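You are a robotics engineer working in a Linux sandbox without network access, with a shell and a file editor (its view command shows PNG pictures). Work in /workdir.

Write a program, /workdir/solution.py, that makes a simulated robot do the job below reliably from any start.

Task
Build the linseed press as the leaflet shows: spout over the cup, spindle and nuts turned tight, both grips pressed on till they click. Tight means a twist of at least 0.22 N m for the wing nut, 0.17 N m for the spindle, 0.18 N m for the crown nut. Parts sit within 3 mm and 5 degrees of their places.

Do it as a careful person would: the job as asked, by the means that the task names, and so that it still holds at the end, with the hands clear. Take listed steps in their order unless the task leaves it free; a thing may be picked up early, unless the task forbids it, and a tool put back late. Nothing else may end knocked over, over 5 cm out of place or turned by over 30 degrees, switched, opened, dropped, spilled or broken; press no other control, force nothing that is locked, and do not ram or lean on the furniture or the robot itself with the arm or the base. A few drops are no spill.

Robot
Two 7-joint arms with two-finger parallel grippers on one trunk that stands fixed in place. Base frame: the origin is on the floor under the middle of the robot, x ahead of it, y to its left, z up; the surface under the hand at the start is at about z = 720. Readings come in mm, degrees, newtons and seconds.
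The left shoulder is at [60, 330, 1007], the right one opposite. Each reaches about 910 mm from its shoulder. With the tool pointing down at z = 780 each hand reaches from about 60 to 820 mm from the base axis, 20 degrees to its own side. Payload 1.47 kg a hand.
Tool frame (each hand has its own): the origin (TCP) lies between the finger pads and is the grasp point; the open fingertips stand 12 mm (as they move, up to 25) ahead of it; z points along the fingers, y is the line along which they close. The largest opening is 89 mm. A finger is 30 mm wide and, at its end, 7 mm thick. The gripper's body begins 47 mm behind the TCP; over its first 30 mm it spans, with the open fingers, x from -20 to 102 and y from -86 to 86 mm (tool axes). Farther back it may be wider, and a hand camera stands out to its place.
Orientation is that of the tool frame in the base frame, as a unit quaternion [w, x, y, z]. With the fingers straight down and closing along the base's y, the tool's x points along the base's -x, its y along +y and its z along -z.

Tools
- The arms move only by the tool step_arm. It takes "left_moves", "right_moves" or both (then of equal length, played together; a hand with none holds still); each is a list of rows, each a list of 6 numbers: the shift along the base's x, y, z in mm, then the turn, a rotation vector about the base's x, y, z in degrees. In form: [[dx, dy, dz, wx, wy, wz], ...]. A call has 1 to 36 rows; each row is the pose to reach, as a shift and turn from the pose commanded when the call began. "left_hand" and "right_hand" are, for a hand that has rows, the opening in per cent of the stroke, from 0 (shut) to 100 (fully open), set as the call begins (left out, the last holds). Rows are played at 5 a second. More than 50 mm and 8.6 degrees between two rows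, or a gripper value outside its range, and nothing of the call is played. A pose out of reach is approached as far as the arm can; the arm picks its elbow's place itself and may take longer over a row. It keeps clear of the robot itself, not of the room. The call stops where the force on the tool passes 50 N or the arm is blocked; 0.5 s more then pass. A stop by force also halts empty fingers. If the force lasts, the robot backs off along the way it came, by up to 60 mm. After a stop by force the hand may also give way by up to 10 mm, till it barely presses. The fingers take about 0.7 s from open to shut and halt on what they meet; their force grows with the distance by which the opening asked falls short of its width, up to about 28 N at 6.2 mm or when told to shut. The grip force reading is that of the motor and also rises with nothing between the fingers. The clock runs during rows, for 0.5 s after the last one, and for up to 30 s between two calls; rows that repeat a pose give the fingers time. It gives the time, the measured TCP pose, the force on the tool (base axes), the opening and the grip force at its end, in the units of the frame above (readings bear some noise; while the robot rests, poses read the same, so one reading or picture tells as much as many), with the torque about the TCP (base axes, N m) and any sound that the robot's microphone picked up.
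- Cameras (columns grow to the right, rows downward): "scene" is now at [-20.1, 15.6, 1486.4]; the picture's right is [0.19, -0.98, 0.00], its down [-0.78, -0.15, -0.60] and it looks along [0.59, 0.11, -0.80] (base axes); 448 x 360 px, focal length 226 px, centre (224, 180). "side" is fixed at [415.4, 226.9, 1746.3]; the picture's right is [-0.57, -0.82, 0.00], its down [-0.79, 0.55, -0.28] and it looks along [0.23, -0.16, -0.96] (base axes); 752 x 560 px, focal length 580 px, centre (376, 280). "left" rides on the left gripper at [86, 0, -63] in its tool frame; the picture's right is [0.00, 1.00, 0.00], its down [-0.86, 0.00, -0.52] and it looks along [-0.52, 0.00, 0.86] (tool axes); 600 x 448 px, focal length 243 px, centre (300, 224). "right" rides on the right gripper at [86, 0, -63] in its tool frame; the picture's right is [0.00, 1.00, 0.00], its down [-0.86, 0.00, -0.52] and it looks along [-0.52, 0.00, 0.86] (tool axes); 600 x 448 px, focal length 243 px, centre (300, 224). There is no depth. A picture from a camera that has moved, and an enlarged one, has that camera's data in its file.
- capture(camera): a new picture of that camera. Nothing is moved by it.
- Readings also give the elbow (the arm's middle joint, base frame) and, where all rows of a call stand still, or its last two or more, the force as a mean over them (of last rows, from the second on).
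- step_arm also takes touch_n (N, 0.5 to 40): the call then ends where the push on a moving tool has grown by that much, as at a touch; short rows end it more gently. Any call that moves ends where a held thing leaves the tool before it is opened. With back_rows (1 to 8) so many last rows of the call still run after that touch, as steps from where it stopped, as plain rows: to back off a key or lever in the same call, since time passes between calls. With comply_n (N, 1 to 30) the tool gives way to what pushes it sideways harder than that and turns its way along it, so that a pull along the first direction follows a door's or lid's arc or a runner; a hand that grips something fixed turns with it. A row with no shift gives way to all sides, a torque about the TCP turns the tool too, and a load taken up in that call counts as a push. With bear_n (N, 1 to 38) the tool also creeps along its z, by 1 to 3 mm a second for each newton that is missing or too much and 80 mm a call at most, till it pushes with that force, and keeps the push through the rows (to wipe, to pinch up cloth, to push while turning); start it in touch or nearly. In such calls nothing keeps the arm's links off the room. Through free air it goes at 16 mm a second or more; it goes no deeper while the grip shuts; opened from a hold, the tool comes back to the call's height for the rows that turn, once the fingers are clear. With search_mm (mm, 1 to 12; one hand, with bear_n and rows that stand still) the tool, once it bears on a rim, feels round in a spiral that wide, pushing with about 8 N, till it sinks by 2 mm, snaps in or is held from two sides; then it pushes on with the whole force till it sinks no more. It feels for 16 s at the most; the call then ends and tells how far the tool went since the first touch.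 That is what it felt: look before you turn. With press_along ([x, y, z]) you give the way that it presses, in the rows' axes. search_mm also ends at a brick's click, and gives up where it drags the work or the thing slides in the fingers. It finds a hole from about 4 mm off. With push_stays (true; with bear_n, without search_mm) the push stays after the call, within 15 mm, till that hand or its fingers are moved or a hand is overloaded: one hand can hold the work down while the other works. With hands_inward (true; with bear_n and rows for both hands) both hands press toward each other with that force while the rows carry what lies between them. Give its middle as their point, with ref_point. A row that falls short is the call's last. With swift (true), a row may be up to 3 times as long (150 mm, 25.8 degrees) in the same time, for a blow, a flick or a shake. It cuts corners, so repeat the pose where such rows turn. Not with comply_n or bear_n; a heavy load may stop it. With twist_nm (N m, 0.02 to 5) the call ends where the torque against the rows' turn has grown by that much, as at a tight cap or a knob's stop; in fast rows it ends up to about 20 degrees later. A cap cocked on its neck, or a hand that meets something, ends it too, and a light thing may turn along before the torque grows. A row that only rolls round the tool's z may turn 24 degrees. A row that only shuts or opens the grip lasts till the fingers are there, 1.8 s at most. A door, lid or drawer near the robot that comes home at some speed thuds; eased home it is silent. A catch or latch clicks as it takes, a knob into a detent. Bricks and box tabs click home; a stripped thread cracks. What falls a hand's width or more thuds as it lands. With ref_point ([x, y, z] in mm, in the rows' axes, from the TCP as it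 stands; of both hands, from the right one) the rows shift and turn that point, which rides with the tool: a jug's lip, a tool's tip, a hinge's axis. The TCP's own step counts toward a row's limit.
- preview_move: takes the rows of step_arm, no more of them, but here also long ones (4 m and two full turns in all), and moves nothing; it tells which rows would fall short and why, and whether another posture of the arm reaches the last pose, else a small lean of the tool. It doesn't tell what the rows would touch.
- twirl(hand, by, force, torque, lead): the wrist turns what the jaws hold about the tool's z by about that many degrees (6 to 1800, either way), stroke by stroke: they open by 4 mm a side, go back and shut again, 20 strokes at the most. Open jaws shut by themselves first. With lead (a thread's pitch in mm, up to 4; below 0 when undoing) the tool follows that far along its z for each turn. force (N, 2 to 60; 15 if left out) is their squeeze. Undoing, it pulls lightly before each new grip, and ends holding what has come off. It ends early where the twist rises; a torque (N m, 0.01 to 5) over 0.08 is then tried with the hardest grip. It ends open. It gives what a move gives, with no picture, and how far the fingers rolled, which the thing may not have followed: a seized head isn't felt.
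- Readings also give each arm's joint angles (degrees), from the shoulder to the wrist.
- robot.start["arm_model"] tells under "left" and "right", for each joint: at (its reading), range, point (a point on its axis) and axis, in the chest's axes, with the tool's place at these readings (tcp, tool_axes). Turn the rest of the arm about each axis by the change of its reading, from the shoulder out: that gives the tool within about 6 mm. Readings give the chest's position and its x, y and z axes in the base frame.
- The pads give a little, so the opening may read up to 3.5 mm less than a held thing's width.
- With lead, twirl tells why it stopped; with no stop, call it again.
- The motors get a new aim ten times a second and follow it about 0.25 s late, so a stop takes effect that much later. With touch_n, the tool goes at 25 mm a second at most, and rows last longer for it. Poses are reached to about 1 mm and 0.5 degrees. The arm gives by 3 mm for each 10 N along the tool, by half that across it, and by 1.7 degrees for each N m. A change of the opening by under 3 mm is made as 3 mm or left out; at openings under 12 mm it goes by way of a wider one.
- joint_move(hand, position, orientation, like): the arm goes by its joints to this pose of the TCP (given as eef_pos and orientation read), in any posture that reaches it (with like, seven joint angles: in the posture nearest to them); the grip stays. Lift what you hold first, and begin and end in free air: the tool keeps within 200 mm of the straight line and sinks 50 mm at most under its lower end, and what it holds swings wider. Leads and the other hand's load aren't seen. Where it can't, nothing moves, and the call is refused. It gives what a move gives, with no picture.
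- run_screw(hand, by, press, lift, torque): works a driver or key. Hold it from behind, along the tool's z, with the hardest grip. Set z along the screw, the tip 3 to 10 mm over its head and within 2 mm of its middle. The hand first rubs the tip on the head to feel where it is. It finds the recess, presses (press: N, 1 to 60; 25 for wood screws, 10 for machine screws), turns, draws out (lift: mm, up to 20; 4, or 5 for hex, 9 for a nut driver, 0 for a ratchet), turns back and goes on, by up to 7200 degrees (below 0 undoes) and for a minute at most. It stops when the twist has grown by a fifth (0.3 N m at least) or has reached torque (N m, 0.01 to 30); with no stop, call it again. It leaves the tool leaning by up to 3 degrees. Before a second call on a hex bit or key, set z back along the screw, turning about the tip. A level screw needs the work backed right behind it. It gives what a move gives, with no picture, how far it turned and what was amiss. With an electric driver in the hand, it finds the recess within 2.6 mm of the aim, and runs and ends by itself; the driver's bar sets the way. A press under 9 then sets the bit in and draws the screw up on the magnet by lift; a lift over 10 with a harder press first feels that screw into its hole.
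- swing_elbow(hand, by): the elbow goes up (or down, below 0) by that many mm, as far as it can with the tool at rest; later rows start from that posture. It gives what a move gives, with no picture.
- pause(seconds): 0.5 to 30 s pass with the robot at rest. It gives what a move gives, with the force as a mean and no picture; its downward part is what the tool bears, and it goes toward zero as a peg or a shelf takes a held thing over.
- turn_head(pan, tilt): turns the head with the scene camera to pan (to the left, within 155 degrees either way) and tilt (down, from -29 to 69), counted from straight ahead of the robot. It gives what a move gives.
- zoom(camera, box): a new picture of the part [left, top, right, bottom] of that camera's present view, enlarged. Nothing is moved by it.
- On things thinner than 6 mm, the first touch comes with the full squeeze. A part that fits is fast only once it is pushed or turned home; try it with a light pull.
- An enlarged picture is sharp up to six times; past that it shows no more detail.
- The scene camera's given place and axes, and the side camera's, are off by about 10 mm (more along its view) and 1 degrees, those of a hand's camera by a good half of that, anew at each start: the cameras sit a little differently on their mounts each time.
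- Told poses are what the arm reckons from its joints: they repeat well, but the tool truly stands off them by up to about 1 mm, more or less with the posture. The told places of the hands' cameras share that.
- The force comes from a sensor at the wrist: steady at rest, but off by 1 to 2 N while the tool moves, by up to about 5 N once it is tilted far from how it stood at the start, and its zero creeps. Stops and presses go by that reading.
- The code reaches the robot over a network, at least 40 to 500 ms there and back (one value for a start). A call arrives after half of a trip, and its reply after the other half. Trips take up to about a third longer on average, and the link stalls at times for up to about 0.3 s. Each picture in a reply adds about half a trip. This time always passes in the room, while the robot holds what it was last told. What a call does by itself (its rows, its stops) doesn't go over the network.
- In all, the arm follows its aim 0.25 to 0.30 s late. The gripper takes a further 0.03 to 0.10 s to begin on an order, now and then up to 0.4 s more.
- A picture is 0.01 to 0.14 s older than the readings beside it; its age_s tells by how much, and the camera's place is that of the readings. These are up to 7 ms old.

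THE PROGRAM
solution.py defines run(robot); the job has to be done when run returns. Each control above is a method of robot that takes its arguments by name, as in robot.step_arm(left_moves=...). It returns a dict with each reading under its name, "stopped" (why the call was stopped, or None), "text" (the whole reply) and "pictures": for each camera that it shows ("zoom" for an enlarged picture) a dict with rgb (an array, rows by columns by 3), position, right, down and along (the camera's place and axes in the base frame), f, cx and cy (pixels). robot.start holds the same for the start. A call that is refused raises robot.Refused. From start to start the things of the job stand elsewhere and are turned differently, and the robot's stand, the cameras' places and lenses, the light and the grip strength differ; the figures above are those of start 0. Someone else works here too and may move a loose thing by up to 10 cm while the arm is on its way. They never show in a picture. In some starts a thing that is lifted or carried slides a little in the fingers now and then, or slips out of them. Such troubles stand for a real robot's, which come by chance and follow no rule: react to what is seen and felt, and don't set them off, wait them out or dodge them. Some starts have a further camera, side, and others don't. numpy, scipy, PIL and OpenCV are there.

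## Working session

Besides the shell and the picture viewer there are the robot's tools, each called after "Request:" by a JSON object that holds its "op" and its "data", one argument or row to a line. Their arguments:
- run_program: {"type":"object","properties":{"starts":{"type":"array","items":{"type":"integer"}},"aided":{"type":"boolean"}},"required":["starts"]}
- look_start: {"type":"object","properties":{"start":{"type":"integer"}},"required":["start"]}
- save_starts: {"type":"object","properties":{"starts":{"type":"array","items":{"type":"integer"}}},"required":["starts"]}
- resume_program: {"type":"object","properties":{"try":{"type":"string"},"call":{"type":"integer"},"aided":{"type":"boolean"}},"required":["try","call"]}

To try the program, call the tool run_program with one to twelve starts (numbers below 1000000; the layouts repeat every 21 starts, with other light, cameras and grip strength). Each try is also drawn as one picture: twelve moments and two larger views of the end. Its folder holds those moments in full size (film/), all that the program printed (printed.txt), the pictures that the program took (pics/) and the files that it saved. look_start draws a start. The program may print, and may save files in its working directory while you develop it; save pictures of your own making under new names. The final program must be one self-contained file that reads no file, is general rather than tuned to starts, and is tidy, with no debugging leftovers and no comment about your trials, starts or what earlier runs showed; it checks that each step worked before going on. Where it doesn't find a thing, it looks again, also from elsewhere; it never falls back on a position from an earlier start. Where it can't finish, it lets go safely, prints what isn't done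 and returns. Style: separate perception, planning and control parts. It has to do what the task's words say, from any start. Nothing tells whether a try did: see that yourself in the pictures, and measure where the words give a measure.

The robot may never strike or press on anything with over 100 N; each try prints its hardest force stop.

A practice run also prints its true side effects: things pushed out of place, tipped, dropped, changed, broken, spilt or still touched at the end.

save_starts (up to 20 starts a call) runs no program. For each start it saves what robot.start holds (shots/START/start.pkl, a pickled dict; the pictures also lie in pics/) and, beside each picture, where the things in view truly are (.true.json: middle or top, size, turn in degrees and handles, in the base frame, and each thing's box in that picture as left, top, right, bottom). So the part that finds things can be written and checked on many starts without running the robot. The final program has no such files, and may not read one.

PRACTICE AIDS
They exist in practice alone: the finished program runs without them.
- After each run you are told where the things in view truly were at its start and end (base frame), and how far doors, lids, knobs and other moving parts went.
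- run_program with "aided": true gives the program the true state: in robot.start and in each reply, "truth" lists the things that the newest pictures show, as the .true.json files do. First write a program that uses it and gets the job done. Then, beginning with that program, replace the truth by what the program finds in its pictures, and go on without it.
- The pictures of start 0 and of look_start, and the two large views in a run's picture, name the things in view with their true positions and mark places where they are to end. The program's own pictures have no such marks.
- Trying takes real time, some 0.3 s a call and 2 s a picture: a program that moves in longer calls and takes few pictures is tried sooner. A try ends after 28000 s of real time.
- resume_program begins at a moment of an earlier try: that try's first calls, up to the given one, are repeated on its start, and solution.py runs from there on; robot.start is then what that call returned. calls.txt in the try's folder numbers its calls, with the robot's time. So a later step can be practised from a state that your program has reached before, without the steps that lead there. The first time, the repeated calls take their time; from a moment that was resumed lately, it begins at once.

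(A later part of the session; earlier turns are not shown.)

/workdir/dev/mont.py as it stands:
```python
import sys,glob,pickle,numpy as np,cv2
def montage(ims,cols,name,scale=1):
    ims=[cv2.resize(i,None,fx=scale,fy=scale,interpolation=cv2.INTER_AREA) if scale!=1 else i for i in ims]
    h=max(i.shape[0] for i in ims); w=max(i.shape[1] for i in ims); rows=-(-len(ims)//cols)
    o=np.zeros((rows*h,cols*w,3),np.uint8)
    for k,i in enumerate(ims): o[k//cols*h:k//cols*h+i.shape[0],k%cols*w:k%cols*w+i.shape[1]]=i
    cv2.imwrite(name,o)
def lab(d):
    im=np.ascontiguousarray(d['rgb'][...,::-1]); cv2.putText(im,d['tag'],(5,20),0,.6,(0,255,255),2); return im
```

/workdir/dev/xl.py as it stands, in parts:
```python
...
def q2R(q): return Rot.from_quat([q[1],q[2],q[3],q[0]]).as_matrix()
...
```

Request:
{"op": "run_program", "data": {
  "starts": [0],
  "aided": true
}}

```text
start 0: the program ran to its end; ended at 220 s after 170 calls; force stops 0; side effects: none; picture: runs/009_start0/film.png
truly, at the start (base frame, mm): press base middle [603.0, 36.0, 811.0], turned -90.0 degrees; catch cup middle [485.0, 421.0, 736.0], turned 159.0 degrees; drip pan middle [717.0, 446.0, 729.0], turned 99.0 degrees; drain plate middle [526.0, 345.0, 726.0], turned 82.0 degrees; cage ring middle [651.0, 297.0, 731.0], turned -98.0 degrees; cage ring middle [774.0, 86.0, 731.0], turned -46.0 degrees; cage ring middle [765.0, 173.0, 731.0], turned -89.0 degrees; linseed puck middle [771.0, 0.0, 732.0], turned -164.0 degrees; press piston middle [819.0, -68.0, 738.0], turned 173.0 degrees; crosshead middle [665.0, -177.0, 732.0], turned -90.0 degrees; pillar middle [727.0, -110.0, 794.0], turned -90.0 degrees; thick washer middle [463.0, -198.0, 723.0], turned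 54.0 degrees; pillar middle [727.0, -230.0, 794.0], turned -90.0 degrees; thick washer middle [485.0, -59.0, 723.0], turned 74.0 degrees; turning bar middle [377.0, 82.0, 734.0], turned 39.0 degrees; wing nut middle [422.0, -39.0, 730.0], turned 55.0 degrees
truly, at the end (base frame, mm): press base middle [603.0, 36.0, 811.0], turned -90.0 degrees; catch cup middle [485.0, 421.0, 736.0], turned 159.0 degrees; drip pan middle [717.0, 446.0, 729.0], turned 99.0 degrees; drain plate middle [526.0, 345.0, 726.0], turned 82.0 degrees; cage ring middle [651.0, 297.0, 731.0], turned -98.0 degrees; cage ring middle [774.0, 86.0, 731.0], turned -46.0 degrees; cage ring middle [765.0, 173.0, 731.0], turned -89.0 degrees; linseed puck middle [771.0, 0.0, 732.0], turned -164.0 degrees; press piston middle [819.0, -68.0, 738.0], turned 173.0 degrees; crosshead middle [665.0, -177.0, 732.0], turned -90.0 degrees; pillar middle [727.0, -110.0, 794.0], turned -90.0 degrees; thick washer middle [463.0, -198.0, 723.0], turned 54.0 degrees; pillar middle [727.0, -230.0, 794.0], turned -90.0 degrees; thick washer middle [485.0, -59.0, 723.0], turned 74.0 degrees; turning bar middle [377.0, 82.0, 734.0], turned 39.0 degrees; wing nut middle [422.0, -39.0, 730.0], turned 55.0 degrees
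base [61.5, 38.7, -48.4, 77.9, 28.8, 75.7, 134.2]
cup [19.9, 12.3, -31.4, 135.8, 11.3, 34.1, 111.9]
plate [55.7, 33.9, -58.3, 126.4, 43.9, 43.4, 89.4]
pan [14.4, 58.4, -40.5, 69.7, 37.9, 64.9, 101.8]
ring [37.7, 46.0, -42.7, 95.8, 37.8, 53.3, 96.9]
nut [42.2, 25.2, -27.9, 121.1, 19.2, 37.9, -13.5]
grip [23.0, 61.5, -38.4, 63.8, 37.1, 66.2, 103.2]
bar [51.1, 6.7, -12.7, 142.8, 2.5, 30.8, 118.4]
washer [4.8, 26.8, 28.1, 120.5, -20.3, 37.0, -45.7]
spindle [-20.1, 19.3, 37.8, 132.2, -21.6, 34.1, -104.2]
grip [5.0, 7.1, 23.4, 145.4, -5.6, 28.0, -116.2]
crown [-8.8, 29.2, 36.4, 91.8, -19.1, 65.3, -107.9]
cross [-12.8, 38.6, 39.1, 78.2, -24.5, 72.0, -106.5]
```

```bash
cd /workdir; python3 - <<'EOF'
import sys; sys.path.insert(0,'/workdir/dev')
from mont import *
f=sorted(glob.glob('/workdir/runs/*/log.pkl'))[-1]; print(f)
L=pickle.load(open(f,'rb'))
print(len(L))
T={d['tag']:d for d in L}
montage([lab(T[t]) for t in ['base 210','rodL 210','seat 330','plat 330','cup 180','plate 180','pan 60','ring 180','nut 120']],3,'/tmp/a.png')
EOF
```

```text
/workdir/runs/009_start0/log.pkl
91
```

View /tmp/a.png

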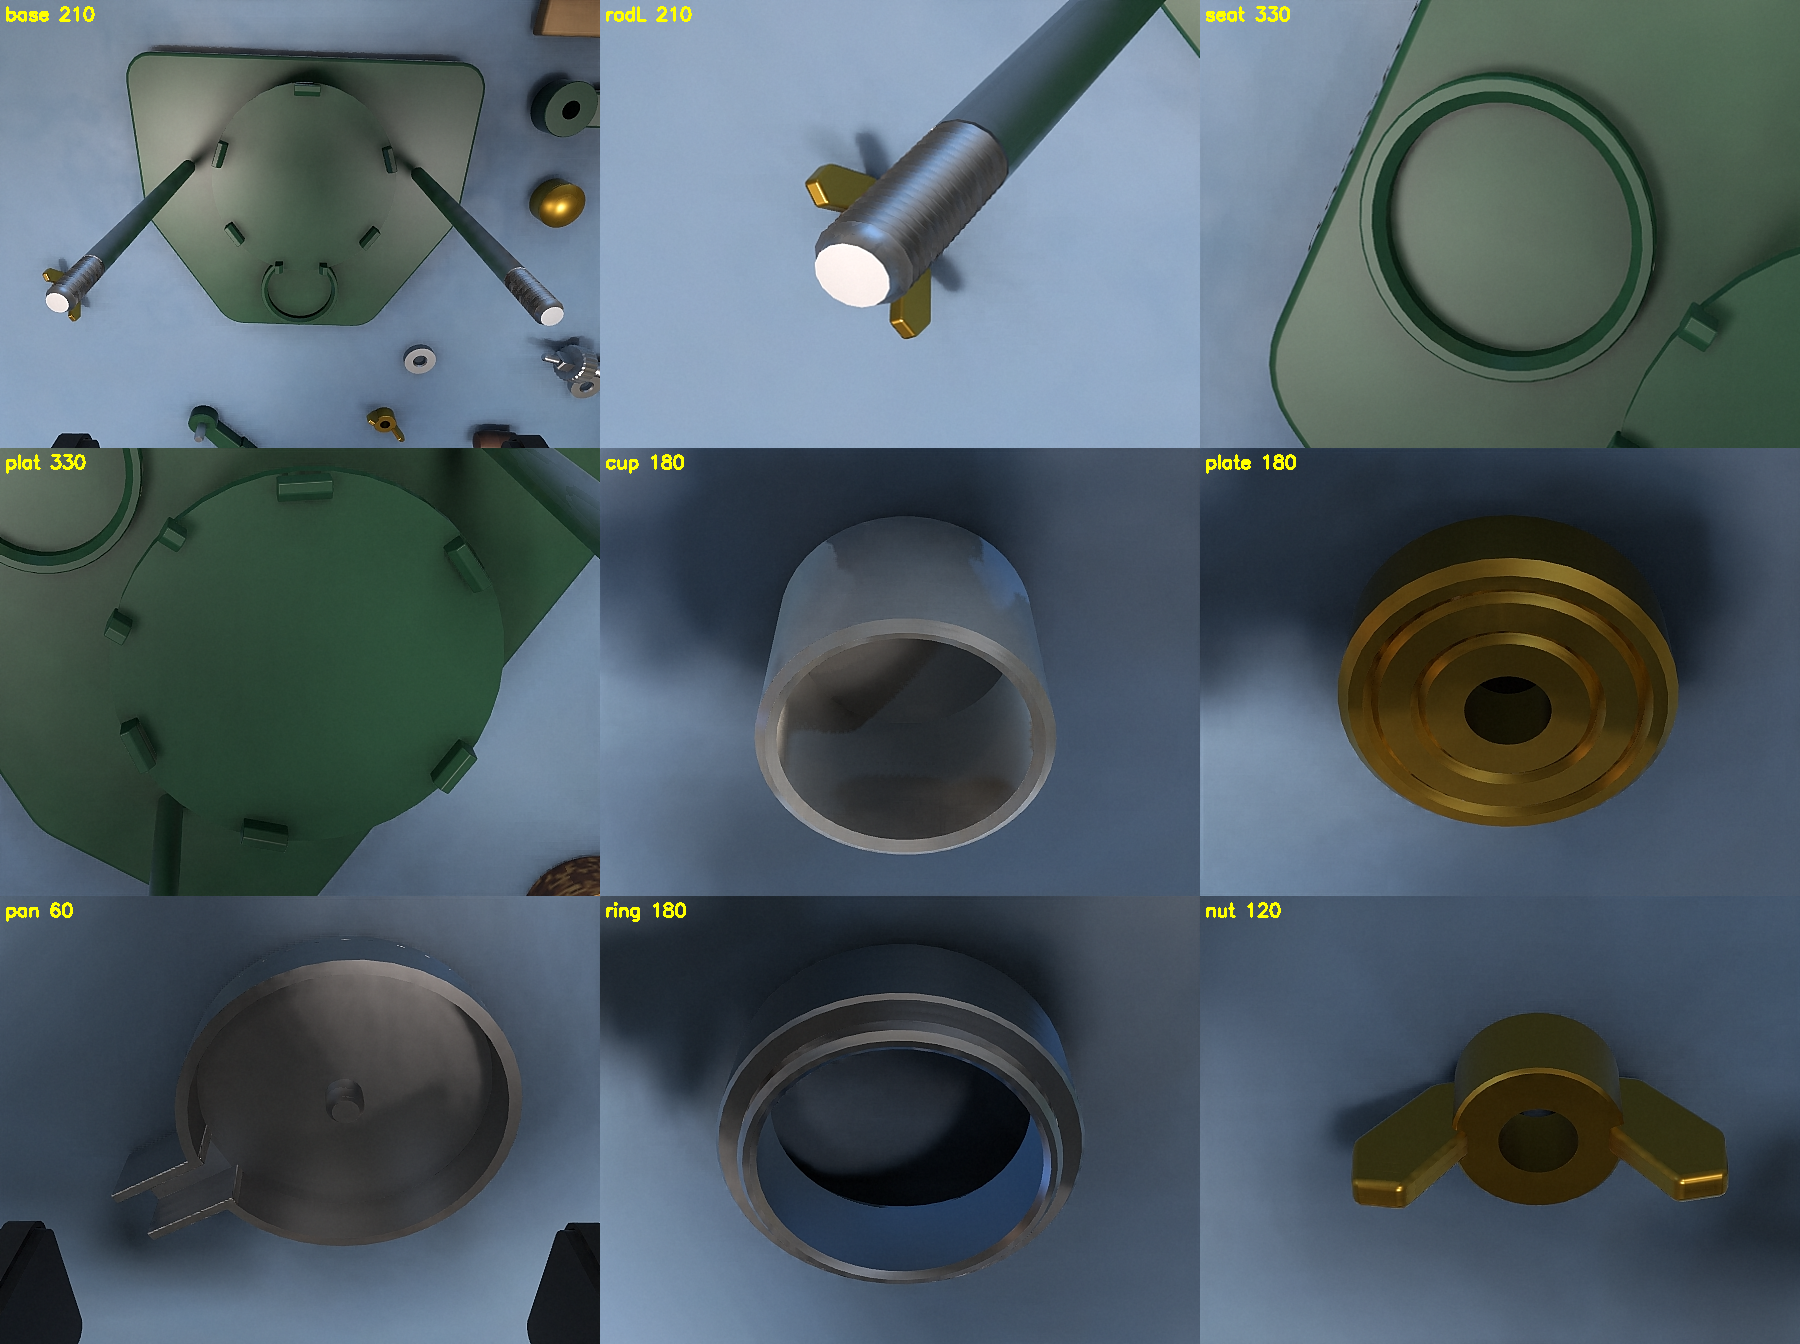

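```bash
cd /workdir; python3 - <<'EOF'
import sys; sys.path.insert(0,'/workdir/dev')
from mont import *
f=sorted(glob.glob('/workdir/runs/*/log.pkl'))[-1]
L=pickle.load(open(f,'rb'))
T={}
for d in L:
    t=d['tag']+('R' if d['tag'] in T else ''); T[t]=d; d['tag']=t
def g(t):
    im=lab(T[t]); return (255*(im/255.)**.7).astype(np.uint8)
montage([g(t) for t in ['grip 60','grip 120','grip 180','grip 240','bar 120','bar 180','washer 180','spindle 60','spindle 120','spindle 180','spindle 240','crown 180']],4,'/tmp/a.png',.8)
montage([g(t) for t in ['cross 180','crossA 180','crossM 180','pillar 180','rack 180','piston 180','puck 180','cross 60']],4,'/tmp/b.png',.8)
EOF
```

```text
Traceback (most recent call last):
  File "<stdin>", line 11, in <module>
  File "<stdin>", line 9, in g
KeyError: 'piston 180'
```

View /tmp/a.png

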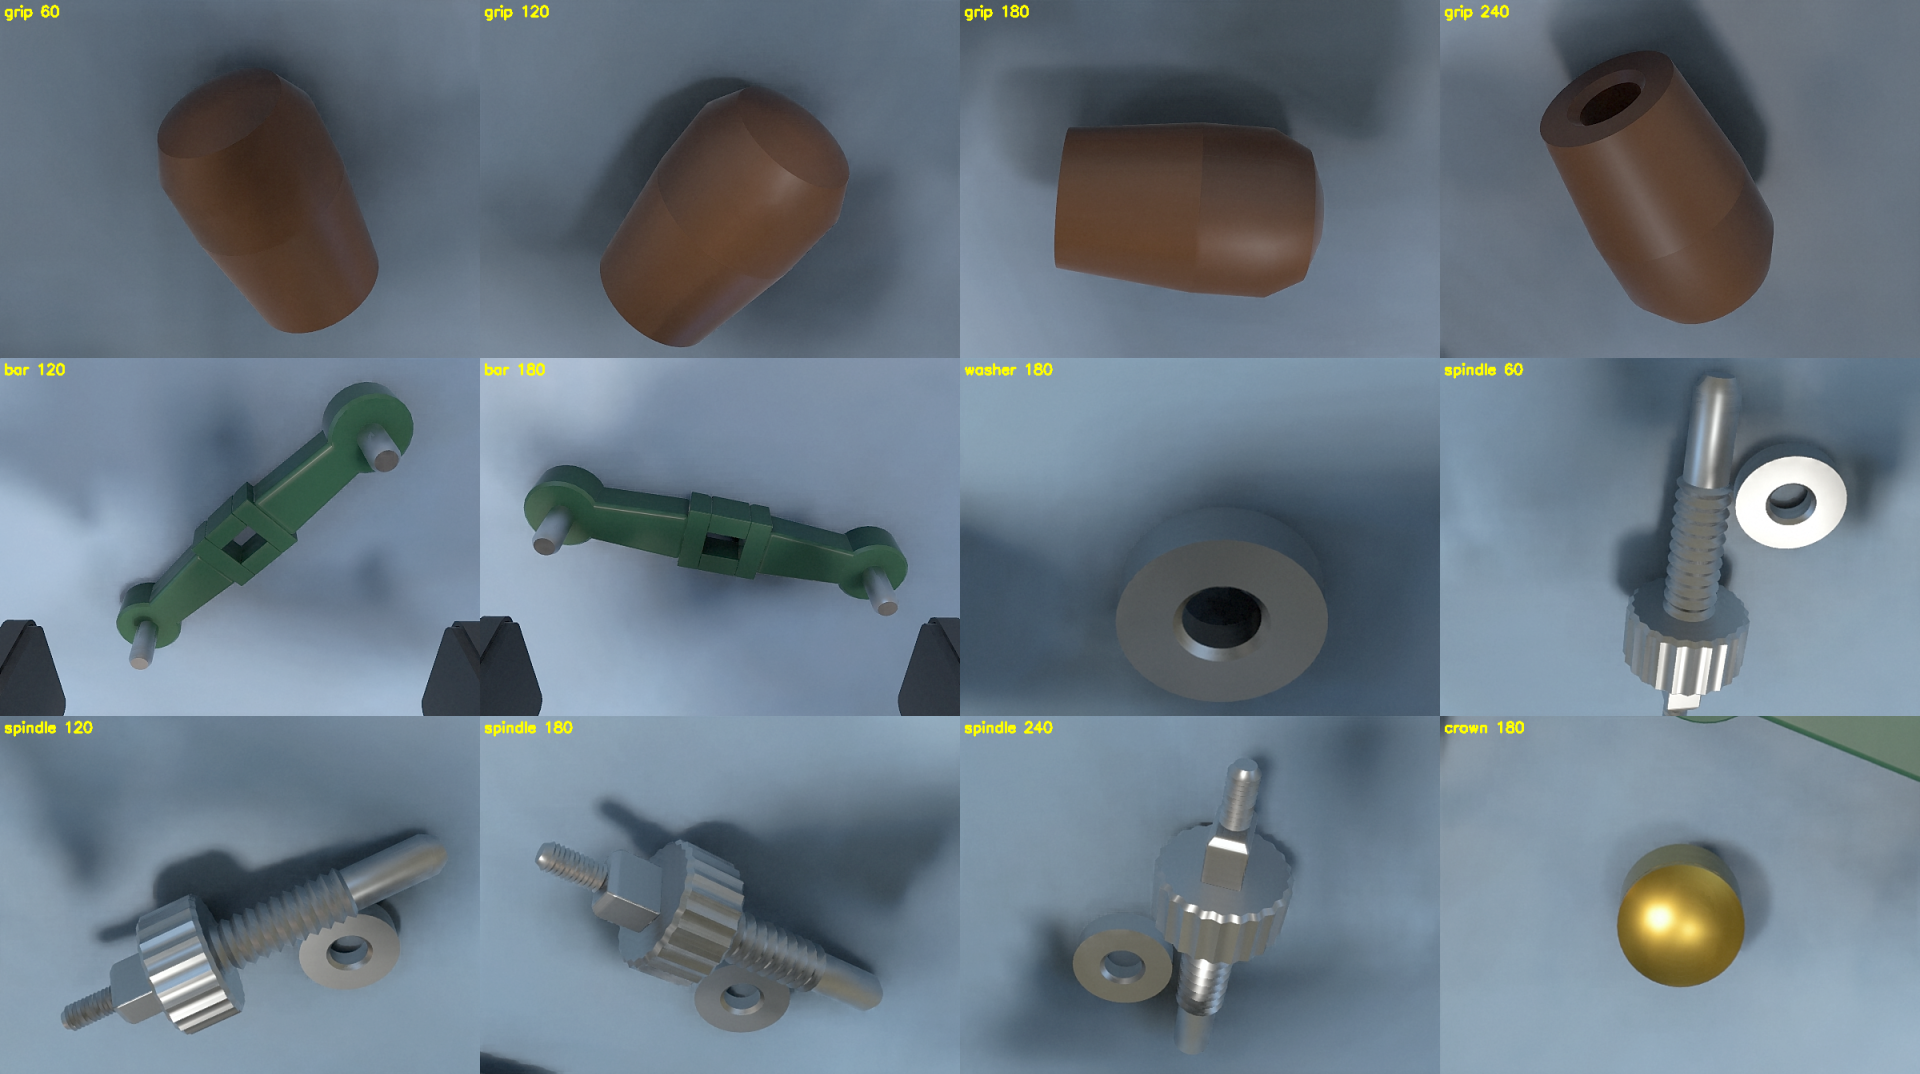

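View /tmp/b.png

```text
The path /tmp/b.png does not exist. Please provide a valid path.
```

```bash
cd /workdir; python3 - <<'EOF'
import sys; sys.path.insert(0,'/workdir/dev')
from mont import *
from xl import *
np.set_printoptions(precision=4,suppress=True,linewidth=200)
for s in range(0,20,3):
    d=pickle.load(open(f'shots/{s}/start.pkl','rb'))
    for h in ('left','right'):
        R=q2R(d[h+'_orientation']); c=d['pictures'][h]
        print(s,h,R.T@(c['position']-d[h+'_eef_pos']),R.T@c['along'],R.T@c['right'],c['f'])
L=pickle.load(open('runs/009_start0/log.pkl','rb'))
for d in L[::9]:
    h=d['cam']; R=q2R(d['state'][h+'_orientation']); print(h,R.T@(d['position']-d['state'][h+'_eef_pos']),R.T@d['along'],d['f'],d['cx'],d['cy'])
T={d['tag']:d for d in L}
def g(t):
    im=lab(T[t]); return (255*(im/255.)**.7).astype(np.uint8)
montage([g(t) for t in ['cross 180','crossA 180','crossM 180','pillar 180','rack 180','piston 300','puck 300','cross 60'] if t in T],4,'/tmp/b.png',.8)
EOF
```

```text
0 left [ 85.9  -0.4 -63.4] [-0.5176 -0.0005  0.8556] [0.0007 1.     0.0009] 242.9
0 right [ 84.5989   0.696  -63.3989] [-0.5177 -0.0023  0.8555] [-0.0012  1.      0.0021] 242.9
3 left [ 86.401   -0.4272 -63.1   ] [-0.5167  0.0017  0.8562] [ 0.0003  1.     -0.0017] 242.9
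3 right [ 86.1  -1.2 -63.1] [-0.5164  0.002   0.8563] [ 0.001   1.     -0.0017] 242.9
6 left [ 86.0992   0.4722 -62.9   ] [-0.5164  0.0019  0.8563] [ 0.0009  1.     -0.0016] 242.9
6 right [ 85.9   1.5 -63.3] [-0.5174  0.0025  0.8557] [ 0.0008  1.     -0.0024] 242.9
9 left [ 85.7745  -0.0567 -63.2717] [-0.5159 -0.0022  0.8566] [-0.0025  1.      0.0011] 242.9
9 right [ 84.6   0.4 -63.5] [-0.5159 -0.0002  0.8566] [-0.0005  1.     -0.0001] 242.9
12 left [ 86.3   0.3 -62.8] [-0.5175  0.0006  0.8557] [0.0018 1.     0.0004] 242.9
12 right [ 87.3002  -0.052  -63.2998] [-0.5164  0.0013  0.8563] [ 0.0014  1.     -0.0007] 242.9
15 left [ 86.2996   0.2726 -62.8   ] [-0.5167  0.0018  0.8562] [ 0.0006  1.     -0.0017] 242.9
15 right [ 87.4994   0.375  -63.1   ] [-0.5176  0.0009  0.8555] [ 0.0002  1.     -0.0009] 242.9
18 left [ 85.7258  -0.0742 -62.8289] [-0.5177 -0.0011  0.8556] [0.0001 1.     0.0014] 242.9
18 right [ 85.5      1.074  -63.0023] [-0.5164 -0.0004  0.8564] [0.0004 1.     0.0007] 242.9
left [ 85.8345  -0.0933 -61.9897] [-0.5175 -0.0018  0.8557] 449.7 301.9 322.1
left [ 86.0993  -0.4852 -61.989 ] [-0.5166 -0.002   0.8562] 1046.4 392.6 392.0
left [ 86.8385   0.656  -63.0265] [-0.5166 -0.0012  0.8563] 1470.6 303.0 333.0
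left [ 86.1215   0.816  -63.0142] [-0.5186 -0.0009  0.8551] 1470.6 412.0 -357.2
left [ 86.1791  -0.6463 -62.8405] [-0.5162  0.0002  0.8564] 558.1 303.4 188.4
left [ 85.8939  -0.1652 -62.3531] [-0.5166 -0.0011  0.8563] 1250.9 312.9 92.7
left [ 85.9446   0.5514 -62.8279] [-0.5183 -0.      0.8552] 560.6 302.3 187.1
right [ 85.9128  -1.3031 -63.1433] [-0.5166 -0.0014  0.8563] 1250.9 305.1 92.7
right [ 84.6941  -1.0964 -62.2559] [-0.5155  0.0012  0.8569] 1470.6 206.2 230.1
right [ 87.6879  -0.035  -63.1928] [-0.5155  0.0008  0.8569] 1470.6 -423.5 623.6
right [ 85.3715   1.684  -63.0276] [-0.5194 -0.0002  0.8546] 1470.6 -962.3 865.7
```

View /tmp/b.png

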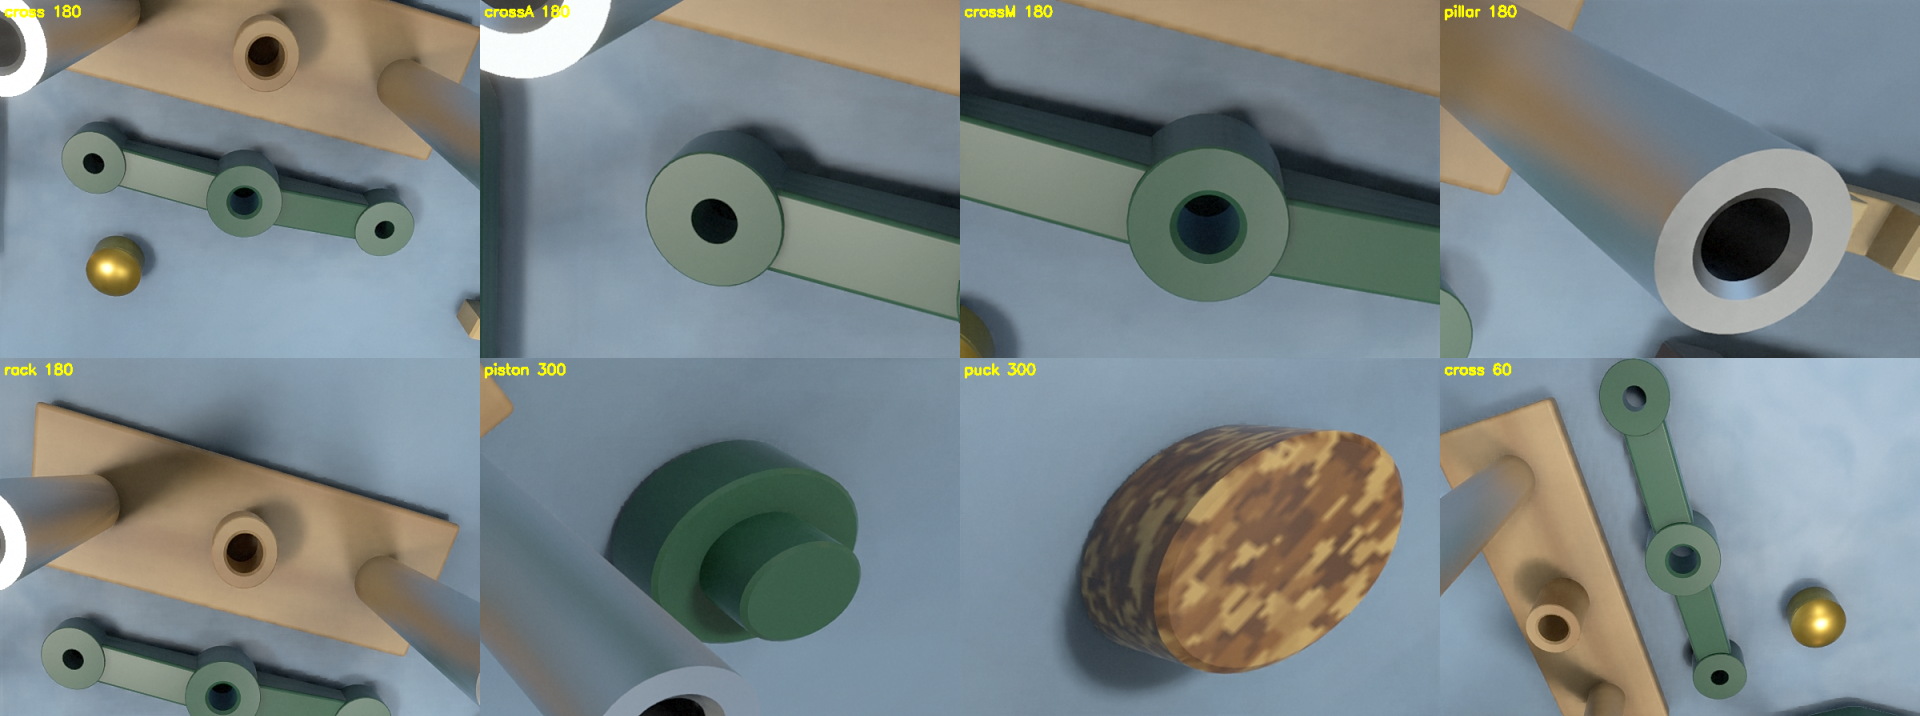

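```bash
mkdir -p /workdir/src; cd /workdir; cat > src/a_geometry.py <<'EOF'
import itertools
import re

import cv2
import numpy as np
from scipy.spatial.transform import Rotation

# =============================================================================
# Geometry: poses are 4x4 matrices, lengths are mm and angles are degrees
# =============================================================================

X, Y, Z = np.eye(3)


def norm(v):
    return float(np.linalg.norm(v))


def unit(v):
    v = np.asarray(v, float)
    return v / np.maximum(np.linalg.norm(v, axis=-1, keepdims=True), 1e-12)


def wrap(angle, period=360.0):
    return (angle + period / 2) % period - period / 2


def bearing(v):
    return float(np.degrees(np.arctan2(v[1], v[0])))


def heading(angle):
    return np.array([np.cos(np.radians(angle)), np.sin(np.radians(angle)), 0.0])


def angle_between(a, b):
    return float(np.degrees(np.arccos(np.clip(unit(a) @ unit(b), -1, 1))))


def rotation(vector):
    """The matrix of a rotation vector."""
    return cv2.Rodrigues(np.radians(np.asarray(vector, float)))[0]


def rotation_vector(matrix):
    return np.degrees(Rotation.from_matrix(matrix[:3, :3]).as_rotvec())


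def frame(position=(0, 0, 0), axes=None):
    pose = np.eye(4)
    pose[:3, 3] = position
    if axes is not None:
        pose[:3, :3] = axes[:3, :3]
    return pose


def shift(x=0.0, y=0.0, z=0.0):
    return frame((x, y, z))


def turn(x=0.0, y=0.0, z=0.0):
    return frame(axes=rotation((x, y, z)))


def inverse(pose):
    back = pose[:3, :3].T
    return frame(-back @ pose[:3, 3], back)


def apply(pose, points):
    return np.asarray(points, float) @ pose[:3, :3].T + pose[:3, 3]


def moved(pose, by):
    return frame(pose[:3, 3] + by, pose)


def turned_about(pose, pivot, vector):
    """The pose after a turn by a rotation vector about a point, both in the base frame."""
    matrix = rotation(vector)
    return frame(pivot + matrix @ (pose[:3, 3] - pivot), matrix @ pose[:3, :3])


def swing(source, target):
    """The shortest rotation vector that takes one direction to another."""
    return unit(np.cross(source, target)) * angle_between(source, target)


def between(a, b, share):
    """The pose at a share of the straight way from a to b."""
    vector = rotation_vector(b[:3, :3] @ a[:3, :3].T)
    return frame(a[:3, 3] + share * (b[:3, 3] - a[:3, 3]), rotation(vector * share) @ a[:3, :3])


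def distance(a, b):
    """How far two poses are apart, as a length and an angle."""
    return norm(a[:3, 3] - b[:3, 3]), norm(rotation_vector(a[:3, :3] @ b[:3, :3].T))


def lean(pose):
    return angle_between(pose[:3, 2], Z)


def yaw(pose):
    return bearing(pose[:3, 0])


class Solid:
    """A convex or hollow piece of a shape, described by a flat outline in its own frame."""

    SKIN = 0.25  # a ray is hidden only where it runs deeper than this through the solid

    def __init__(self, outline, low, high, place, drawn):
        self.outline = np.array(outline, float)
        self.low, self.high = np.array(low, float), np.array(high, float)
        self.place = np.eye(4) if place is None else place
        self.back = inverse(self.place)
        self.drawn = drawn
        self.cell = max(0.08, np.ptp(self.outline, axis=0).max() / 900)
        self.corner = self.outline.min(0) - 1
        size = ((self.outline.max(0) + 1 - self.corner) / self.cell).astype(int)
        raster = np.zeros(size[::-1], np.uint8)
        cv2.fillPoly(raster, [np.round((self.outline - self.corner) / self.cell).astype(np.int32)], 1)
        self.raster = cv2.distanceTransform(raster, cv2.DIST_L2, 3) * self.cell > self.SKIN + self.cell

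    def covers(self, a, b):
        rows, columns = self.raster.shape
        i = np.clip(((a - self.corner[0]) / self.cell + 0.5).astype(int), 0, columns - 1)
        j = np.clip(((b - self.corner[1]) / self.cell + 0.5).astype(int), 0, rows - 1)
        return self.raster[j, i]

    def hides(self, points, eye):
        """Which of the points cannot be seen from the eye, both in the shape's frame."""
        start = apply(self.back, points)
        ray = apply(self.back, eye) - start
        ray[np.abs(ray) < 1e-9] = 1e-9
        a, b = (self.low - start) / ray, (self.high - start) / ray
        enter = np.maximum(np.minimum(a, b).max(1), 0)
        leave = np.minimum(np.maximum(a, b).min(1), 1)
        hidden = leave > enter
        if hidden.any():
            steps = enter[hidden, None] + (leave - enter)[hidden, None] * np.linspace(0.01, 0.99, 28) ** 1.4
            hidden[hidden] = self.inside(start[hidden, None] + steps[..., None] * ray[hidden, None]).any(1)
        return hidden

    @staticmethod
    def line(a, b, step):
        count = max(1, int(norm(b - a) / step))
        share = (np.arange(count)[:, None] + 0.5) / count
        return a + share * (b - a), np.tile(unit(b - a), (count, 1))

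    def edges(self, eye, step):
        """Points and tangents on the sharp edges and on the silhouette, in the shape's frame."""
        pieces = self.local_edges(apply(self.back, eye), step) if self.drawn else []
        if not pieces:
            return np.zeros((0, 3)), np.zeros((0, 3))
        points, tangents = (np.vstack(column) for column in zip(*pieces))
        return apply(self.place, points), tangents @ self.place[:3, :3].T


class Lathe(Solid):
    """A profile of (radius, z) corners turned about z. A third entry marks a corner as smooth."""

    def __init__(self, profile, place=None, drawn=True):
        self.sharp = [corner[:2] for corner in profile if len(corner) == 2 and corner[0] > 0]
        outline = np.array([corner[:2] for corner in profile], float)
        self.sides = [(a, b) for a, b in zip(outline[:-1], outline[1:]) if b[1] > a[1] and a[0] + b[0] > 0]
        radius = outline[:, 0].max()
        low, high = (-radius, -radius, outline[:, 1].min()), (radius, radius, outline[:, 1].max())
        outline = outline.copy()
        outline[outline[:, 0] == 0, 0] = -1
        super().__init__(outline, low, high, place, drawn)

    def inside(self, p):
        return self.covers(np.hypot(p[..., 0], p[..., 1]), p[..., 2])

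    def local_edges(self, eye, step):
        pieces = []
        for radius, z in self.sharp:
            angles = np.linspace(0, 2 * np.pi, max(8, int(2 * np.pi * radius / step)), endpoint=False)
            c, s = np.cos(angles), np.sin(angles)
            pieces.append((np.column_stack([radius * c, radius * s, 0 * c + z]), np.column_stack([-s, c, 0 * c])))
        for (r0, z0), (r1, z1) in self.sides:
            cosine = (r0 + (r1 - r0) / (z1 - z0) * (eye[2] - z0)) / max(np.hypot(eye[0], eye[1]), 1e-6)
            if abs(cosine) < 1 and np.hypot(r1 - r0, z1 - z0) > step / 2:
                for sign in (1, -1):
                    radial = heading(bearing(eye) + sign * np.degrees(np.arccos(cosine)))
                    pieces.append(self.line(r0 * radial + z0 * Z, r1 * radial + z1 * Z, step))
        return pieces


class Prism(Solid):
    """An outline of (x, y) corners drawn out along z."""

    def __init__(self, outline, bottom, top, place=None, drawn=True):
        outline = np.array(outline, float)
        super().__init__(outline, (*outline.min(0), bottom), (*outline.max(0), top), place, drawn)

    def inside(self, p):
        level = (p[..., 2] > self.low[2] + self.SKIN) & (p[..., 2] < self.high[2] - self.SKIN)
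        return level & self.covers(p[..., 0], p[..., 1])

    def local_edges(self, eye, step):
        corners = np.column_stack([self.outline, np.zeros(len(self.outline))])
        bottom, top = self.low[2] * Z, self.high[2] * Z
        pieces = []
        for before, corner, after in zip(np.roll(corners, 1, 0), corners, np.roll(corners, -1, 0)):
            if norm(after - corner) > step / 2:
                pieces += [self.line(corner + level, after + level, step) for level in (bottom, top)]
            if angle_between(corner - before, after - corner) > 40:
                pieces.append(self.line(corner + bottom, corner + top, step))
        return pieces


def block(xs, ys, zs, place=None, drawn=True):
    return Prism([(xs[0], ys[0]), (xs[1], ys[0]), (xs[1], ys[1]), (xs[0], ys[1])], *zs, place, drawn)


def rounded(corners, radius):
    """A convex, anticlockwise outline with its corners rounded."""
    corners = np.array(corners, float)
    outline = []
    for before, corner, after in zip(np.roll(corners, 1, 0), corners, np.roll(corners, -1, 0)):
        first = bearing(corner - before) - 90
        sweep = wrap(bearing(after - corner) - 90 - first)
        centre = corner - heading(first + sweep / 2)[:2] * radius / np.cos(np.radians(sweep / 2))
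        outline += [centre + radius * heading(a)[:2] for a in np.linspace(first, first + sweep, 5)]
    return outline


class Shape:
    """A union of solids."""

    def __init__(self, *solids):
        self.solids = solids
        corners = np.vstack([apply(s.place, list(itertools.product(*zip(s.low, s.high)))) for s in solids])
        self.low, self.high = corners.min(0), corners.max(0)
        self.middle = (self.low + self.high) / 2
        self.corners = np.array(list(itertools.product(*zip(self.low, self.high))))

    def hides(self, points, eye):
        hidden = np.zeros(len(points), bool)
        for solid in self.solids:
            hidden[~hidden] = solid.hides(points[~hidden], eye)
        return hidden

    def edges(self, eye, step):
        points, tangents = zip(*(solid.edges(eye, step) for solid in self.solids))
        return np.vstack(points), np.vstack(tangents)
EOF
cat > src/c_edges.py <<'EOF'


# =============================================================================
# Perception: fitting shapes to the edges in pictures
# =============================================================================

class View:
    """A picture with the place of its camera and the things known to stand in the way."""

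    def __init__(self, picture, camera, blockers=()):
        self.rgb = picture["rgb"]
        self.camera = camera
        self.focal = float(picture["f"])
        self.centre = np.array([picture["cx"], picture["cy"]], float) - 0.5
        self.size = np.array(self.rgb.shape[1::-1])
        self.blockers = list(blockers)
        self.tone = cv2.GaussianBlur(np.sqrt(self.rgb.astype(np.float32) + 6), (0, 0), 0.8)
        slope = np.linalg.norm(self.tone[::3, 2::3] - self.tone[::3, :-2:3], axis=2) / 2
        self.noise = max(float(np.quantile(slope, 0.35)), 0.012)
        self.oriented = {}

    @property
    def eye(self):
        return self.camera[:3, 3]

    def project(self, points, camera=None):
        camera = self.camera if camera is None else camera
        local = (np.asarray(points, float) - camera[:3, 3]) @ camera[:3, :3]
        return self.centre + self.focal * local[..., :2] / np.maximum(local[..., 2:], 1e-3)

    def shows(self, points, margin=4):
        pixels = self.project(points)
        ahead = (points - self.eye) @ self.camera[:3, 2] > 10
        return ahead & np.all((pixels > margin) & (pixels < self.size - 1 - margin), axis=-1)

    def hidden(self, points):
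        hidden = np.zeros(len(points), bool)
        for shape, pose in self.blockers:
            back = inverse(pose)
            hidden[~hidden] = shape.hides(apply(back, points[~hidden]), apply(back, self.eye))
        return hidden

    def pixel_size(self, point):
        return max((point - self.eye) @ self.camera[:3, 2], 10.0) / self.focal

    def on_level(self, pixel, z):
        """Where the ray through a pixel meets a level plane."""
        ray = self.camera[:3, :3] @ np.append((np.asarray(pixel) - self.centre) / self.focal, 1)
        return self.eye + ray * (z - self.eye[2]) / ray[2]

    def sample(self, pixels, image=None):
        grid = np.ascontiguousarray(pixels.reshape(len(pixels), -1, 2), np.float32)
        values = cv2.remap(self.tone if image is None else image, grid, None, cv2.INTER_LINEAR,
                           borderMode=cv2.BORDER_REPLICATE)
        return values.reshape(*pixels.shape[:-1], -1)

    def edge_maps(self, shrink):
        """For eight directions, how clearly an edge with that normal runs near each pixel."""
        if shrink not in self.oriented:
            tone = cv2.resize(self.tone, None, fx=1 / shrink, fy=1 / shrink, interpolation=cv2.INTER_AREA)
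            gx, gy = (cv2.Sobel(tone, cv2.CV_32F, *order) / 8 for order in ((1, 0), (0, 1)))
            xx, xy, yy = (gx * gx).sum(2), (gx * gy).sum(2), (gy * gy).sum(2)
            strength = np.sqrt(xx + yy)
            around = cv2.blur(strength, (9, 9))
            clear = strength ** 2 / (strength ** 2 + around ** 2 + (2.5 * self.noise) ** 2)
            direction = np.arctan2(2 * xy, xx - yy)
            maps = [clear * np.maximum(np.cos(direction - k * np.pi / 4), 0) ** 3 for k in range(8)]
            self.oriented[shrink] = [cv2.GaussianBlur(cv2.dilate(m.astype(np.float32), np.ones((2, 2))), (0, 0), 0.7)
                                     for m in maps]
        return self.oriented[shrink]


class Outline:
    """The edge points of a shape that a view should show, and the edges really found near them."""

    def __init__(self, view, shape, pose, spacing=5.0):
        self.view = view
        eye = apply(inverse(pose), view.eye)
        step = max(spacing * view.pixel_size(apply(pose, shape.middle)), 0.4)
        points, tangents = shape.edges(eye, step)
        keep = view.shows(apply(pose, points))
        keep[keep] = ~shape.hides(points[keep], eye)
        keep[keep] = ~view.hidden(apply(pose, points[keep]))
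        self.points, self.tangents = points[keep], tangents[keep]
        self.lay(pose)

    def __len__(self):
        return len(self.points)

    def lay(self, pose):
        self.pixels = self.view.project(apply(pose, self.points))
        self.along = unit(self.view.project(apply(pose, self.points + 0.1 * self.tangents)) - self.pixels)
        self.normals = self.along[:, ::-1] * (1, -1)

    def search(self, reach):
        """Finds, along each normal, the sub-pixel offsets of edges and how clear they are."""
        across = np.arange(-reach - 2, reach + 3.0)
        grid = (self.pixels[:, None, None] + across[None, :, None, None] * self.normals[:, None, None]
                + np.arange(-3, 4, 1.5)[None, None, :, None] * self.along[:, None, None])
        profile = self.view.sample(grid).mean(2)
        slope = np.linalg.norm(profile[:, 2:] - profile[:, :-2], axis=2) / 2
        before, middle, after = slope[:, :-2], slope[:, 1:-1], slope[:, 2:]
        peak = (middle >= before) & (middle > after)
        self.offsets = across[2:-2] + 0.5 * (before - after) / np.minimum(before - 2 * middle + after, -1e-6) * peak
        floor = 2.2 * self.view.noise + 0.15 * slope.max(1, keepdims=True)
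        self.clarity = peak * middle ** 4 / (middle ** 4 + floor ** 4)

    def pull(self, at, spread):
        """For model edges at these offsets: the way to the edges that match them, and their weight."""
        gap = self.offsets - at[:, None]
        weight = self.clarity * np.exp(-0.5 * (gap / spread) ** 2)
        total = weight.sum(1)
        return (weight * gap).sum(1) / np.maximum(total, 1e-9), total / (total + 0.15)

    def agreement(self):
        """For each edge point, how well an edge of the picture lies right on it."""
        self.search(3)
        return (self.clarity * np.exp(-0.5 * (self.offsets / 1.2) ** 2)).max(1)

    def votes(self, reach, shrink):
        """The mean edge response for each shift of the whole outline by up to reach shrunk pixels."""
        maps = self.view.edge_maps(shrink)
        rows, columns = maps[0].shape
        total = np.zeros((2 * reach + 1, 2 * reach + 1), np.float32)
        kinds = np.round(np.arctan2(self.normals[:, 1], self.normals[:, 0]) * 8 / np.pi).astype(int) % 8
        for (u, v), kind in zip(np.round((self.pixels + 0.5) / shrink).astype(int) - reach, kinds):
            u0, v0, u1, v1 = max(u, 0), max(v, 0), min(u + len(total), columns), min(v + len(total), rows)
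            if u1 > u0 and v1 > v0:
                total[v0 - v:v1 - v, u0 - u:u1 - u] += maps[kind][v0:v1, u0:u1]
        return total / max(len(self), 1)


def adjust(scene, slack, spreads=(4.0, 2.5, 1.5, 1.0)):
    """Finds the parameters that lay the model's edges on those of the pictures.

    scene(parameters) lists (view, camera, shape, pose); slack tells how far each parameter may
    be off zero. Returns the parameters, the share of edges that agree and the number of points.
    """
    slack = np.asarray(slack, float)
    values = np.zeros(len(slack))
    outlines = []
    for index, spread in enumerate(spreads):
        items = scene(values)
        if index in (0, 2):
            outlines = [Outline(view, shape, view.camera @ inverse(camera) @ pose)
                        for view, camera, shape, pose in items]
        used = [k for k, outline in enumerate(outlines) if len(outline)]
        if not used:
            return values, 0.0, 0
        nudged = [scene(values + 0.01 * step) for step in np.eye(len(values))]
        slopes = []
        for k in used:
            outline, (view, camera, _, pose) = outlines[k], items[k]
            outline.lay(view.camera @ inverse(camera) @ pose)
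            outline.search(int(2.5 * spread) + 2)
            pixels = np.array([view.project(apply(other[k][3], outline.points), other[k][1]) for other in nudged])
            slopes.append(((pixels - outline.pixels) * outline.normals).sum(2).T / 0.01)
        slope = np.vstack(slopes)
        change = np.zeros(len(values))
        for _ in range(6):
            gap, weight = map(np.concatenate, zip(*(outlines[k].pull(s @ change, spread)
                                                    for k, s in zip(used, slopes))))
            weight = weight / spread ** 2
            matrix = slope.T @ (weight[:, None] * slope) + np.diag(slack ** -2)
            change += np.linalg.solve(matrix, slope.T @ (weight * gap) - (values + change) / slack ** 2)
        values = values + change
    agreement = []
    for outline, (view, camera, _, pose) in zip(outlines, scene(values)):
        if len(outline):
            outline.lay(view.camera @ inverse(camera) @ pose)
            agreement.append(outline.agreement())
    agreement = np.concatenate(agreement)
    return values, float(agreement.mean()), len(agreement)


class Fit:
    """A pose found for a shape, with the share of its edges that the pictures confirm."""

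    def __init__(self, pose, score=0.0, points=0):
        self.pose, self.score, self.points = pose, score, points


def refine(views, shape, pose, slack, axes=None, spreads=(4.0, 2.5, 1.5, 1.0)):
    """Fits a pose that is nearly right. slack: three shifts and three turns along the given axes."""
    axes = np.eye(3) if axes is None else axes[:3, :3]
    slack = np.asarray(slack, float)
    free = slack > 0
    pivot = apply(pose, shape.middle)

    def placed(values):
        step = np.zeros(6)
        step[free] = values
        return moved(turned_about(pose, pivot, axes @ step[3:]), axes @ step[:3])

    def scene(values):
        at = placed(values)
        return [(view, view.camera, shape, at) for view in views]

    values, score, points = adjust(scene, slack[free], spreads)
    return Fit(placed(values), score, points)


def sweep(view, shape, poses, reach, plane=(X, Y), keep=3):
    """Slides each pose by up to reach in a plane and returns the best few places, best first."""
    found = []
    for pose in poses:
        middle = apply(pose, shape.middle)
        size = view.pixel_size(middle)
        shrink = int(np.clip(round(0.5 / size), 1, 4))
        outline = Outline(view, shape, pose, spacing=4.0 * shrink)
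        if len(outline) < 12:
            continue
        middle = apply(pose, outline.points.mean(0))
        slope = np.column_stack([view.project(middle + way) - view.project(middle) for way in plane])
        span = int(min(reach * np.abs(slope).sum(1).max() / shrink, 110)) + 1
        votes = outline.votes(span, shrink)
        rows, columns = np.nonzero(votes >= cv2.dilate(votes, np.ones((5, 5))))
        steps = np.linalg.solve(slope, np.array([columns - span, rows - span], float) * shrink).T
        scores = votes[rows, columns] * (np.linalg.norm(steps, axis=1) <= reach)
        found += [Fit(moved(pose, steps[k] @ np.array(plane)), float(scores[k]), len(outline))
                  for k in np.argsort(-scores)[:keep] if scores[k] > 0]
    return sorted(found, key=lambda fit: -fit.score)[:keep]


def locate(views, shape, poses, reach, slack, axes=None, keep=3):
    """Searches about the given poses and returns the best fit."""
    plane = (X, Y) if axes is None else (axes[:3, 0], axes[:3, 1])
    fits = [refine(views, shape, rough.pose, slack, axes) for rough in sweep(views[0], shape, poses, reach, plane, keep)]
    return max(fits, key=lambda fit: fit.score, default=Fit(poses[0]))
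EOF
cat > dev/dv.py <<'EOF'
import sys,glob,pickle,time,json,numpy as np,cv2
sys.path.insert(0,'/workdir/dev')
from mont import montage
np.set_printoptions(precision=2,suppress=True,linewidth=200)
for f in sorted(glob.glob('/workdir/src/*.py')): exec(compile(open(f).read(),f,'exec'))
def q2R(q): return Rotation.from_quat([q[1],q[2],q[3],q[0]]).as_matrix()
def told(d):
    A=np.column_stack([d['right'],d['down'],d['along']]); u,_,v=np.linalg.svd(A); return frame(d['position'],u@v)
def draw(view,items,gamma=.7,scale=1,label=''):
    im=np.ascontiguousarray((255*(view.rgb[...,::-1]/255.)**gamma).astype(np.uint8))
    if scale!=1: im=cv2.resize(im,None,fx=scale,fy=scale,interpolation=cv2.INTER_CUBIC)
    for shape,pose in items:
        o=Outline(view,shape,pose)
        if not len(o): continue
        a=o.agreement()
        for p,s in zip(o.pixels,a):
            cv2.circle(im,tuple(np.round(((p+.5)*scale-.5)*8).astype(int)),7,(0,255,0) if s>.5 else (0,0,255),-1,cv2.LINE_AA,3)
    cv2.putText(im,label,(5,18),0,.55,(0,255,255),2)
    return im
EOF
cat > /tmp/c1.py <<'EOF'
exec(open('/workdir/dev/dv.py').read())
L=pickle.load(open('/workdir/runs/009_start0/log.pkl','rb'))
# rod tips: bright discs
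from scipy.optimize import least_squares
obs=[]
for d in L:
    if d['tag'].startswith('rod'):
        v=View(d,told(d)); P=np.array([628,104 if 'L' in d['tag'] else -32,902.])
        print(d['tag'],v.project(P),d['f'])
montage([draw(View(d,told(d)),[],label=d['tag']) for d in L if d['tag'].startswith('rod')],4,'/tmp/a.png',.6)
EOF
python3 /tmp/c1.py
```

```text
rodL 30 [337.07 274.21] 1470.6
rodR 30 [280.62 264.82] 1470.6
rodL 90 [313.38 285.51] 1470.6
rodR 90 [278.  258.3] 1343.5
rodL 150 [284.94 283.63] 1470.6
rodR 150 [315.7  246.23] 1214.6
rodL 210 [265.82 276.27] 1470.6
rodR 210 [330.75 272.34] 1470.6
rodL 270 [284.98 242.16] 1195.9
rodR 270 [311.65 278.32] 1470.6
rodL 330 [329.94 252.66] 1362.1
rodR 330 [294.4  276.38] 1470.6
```

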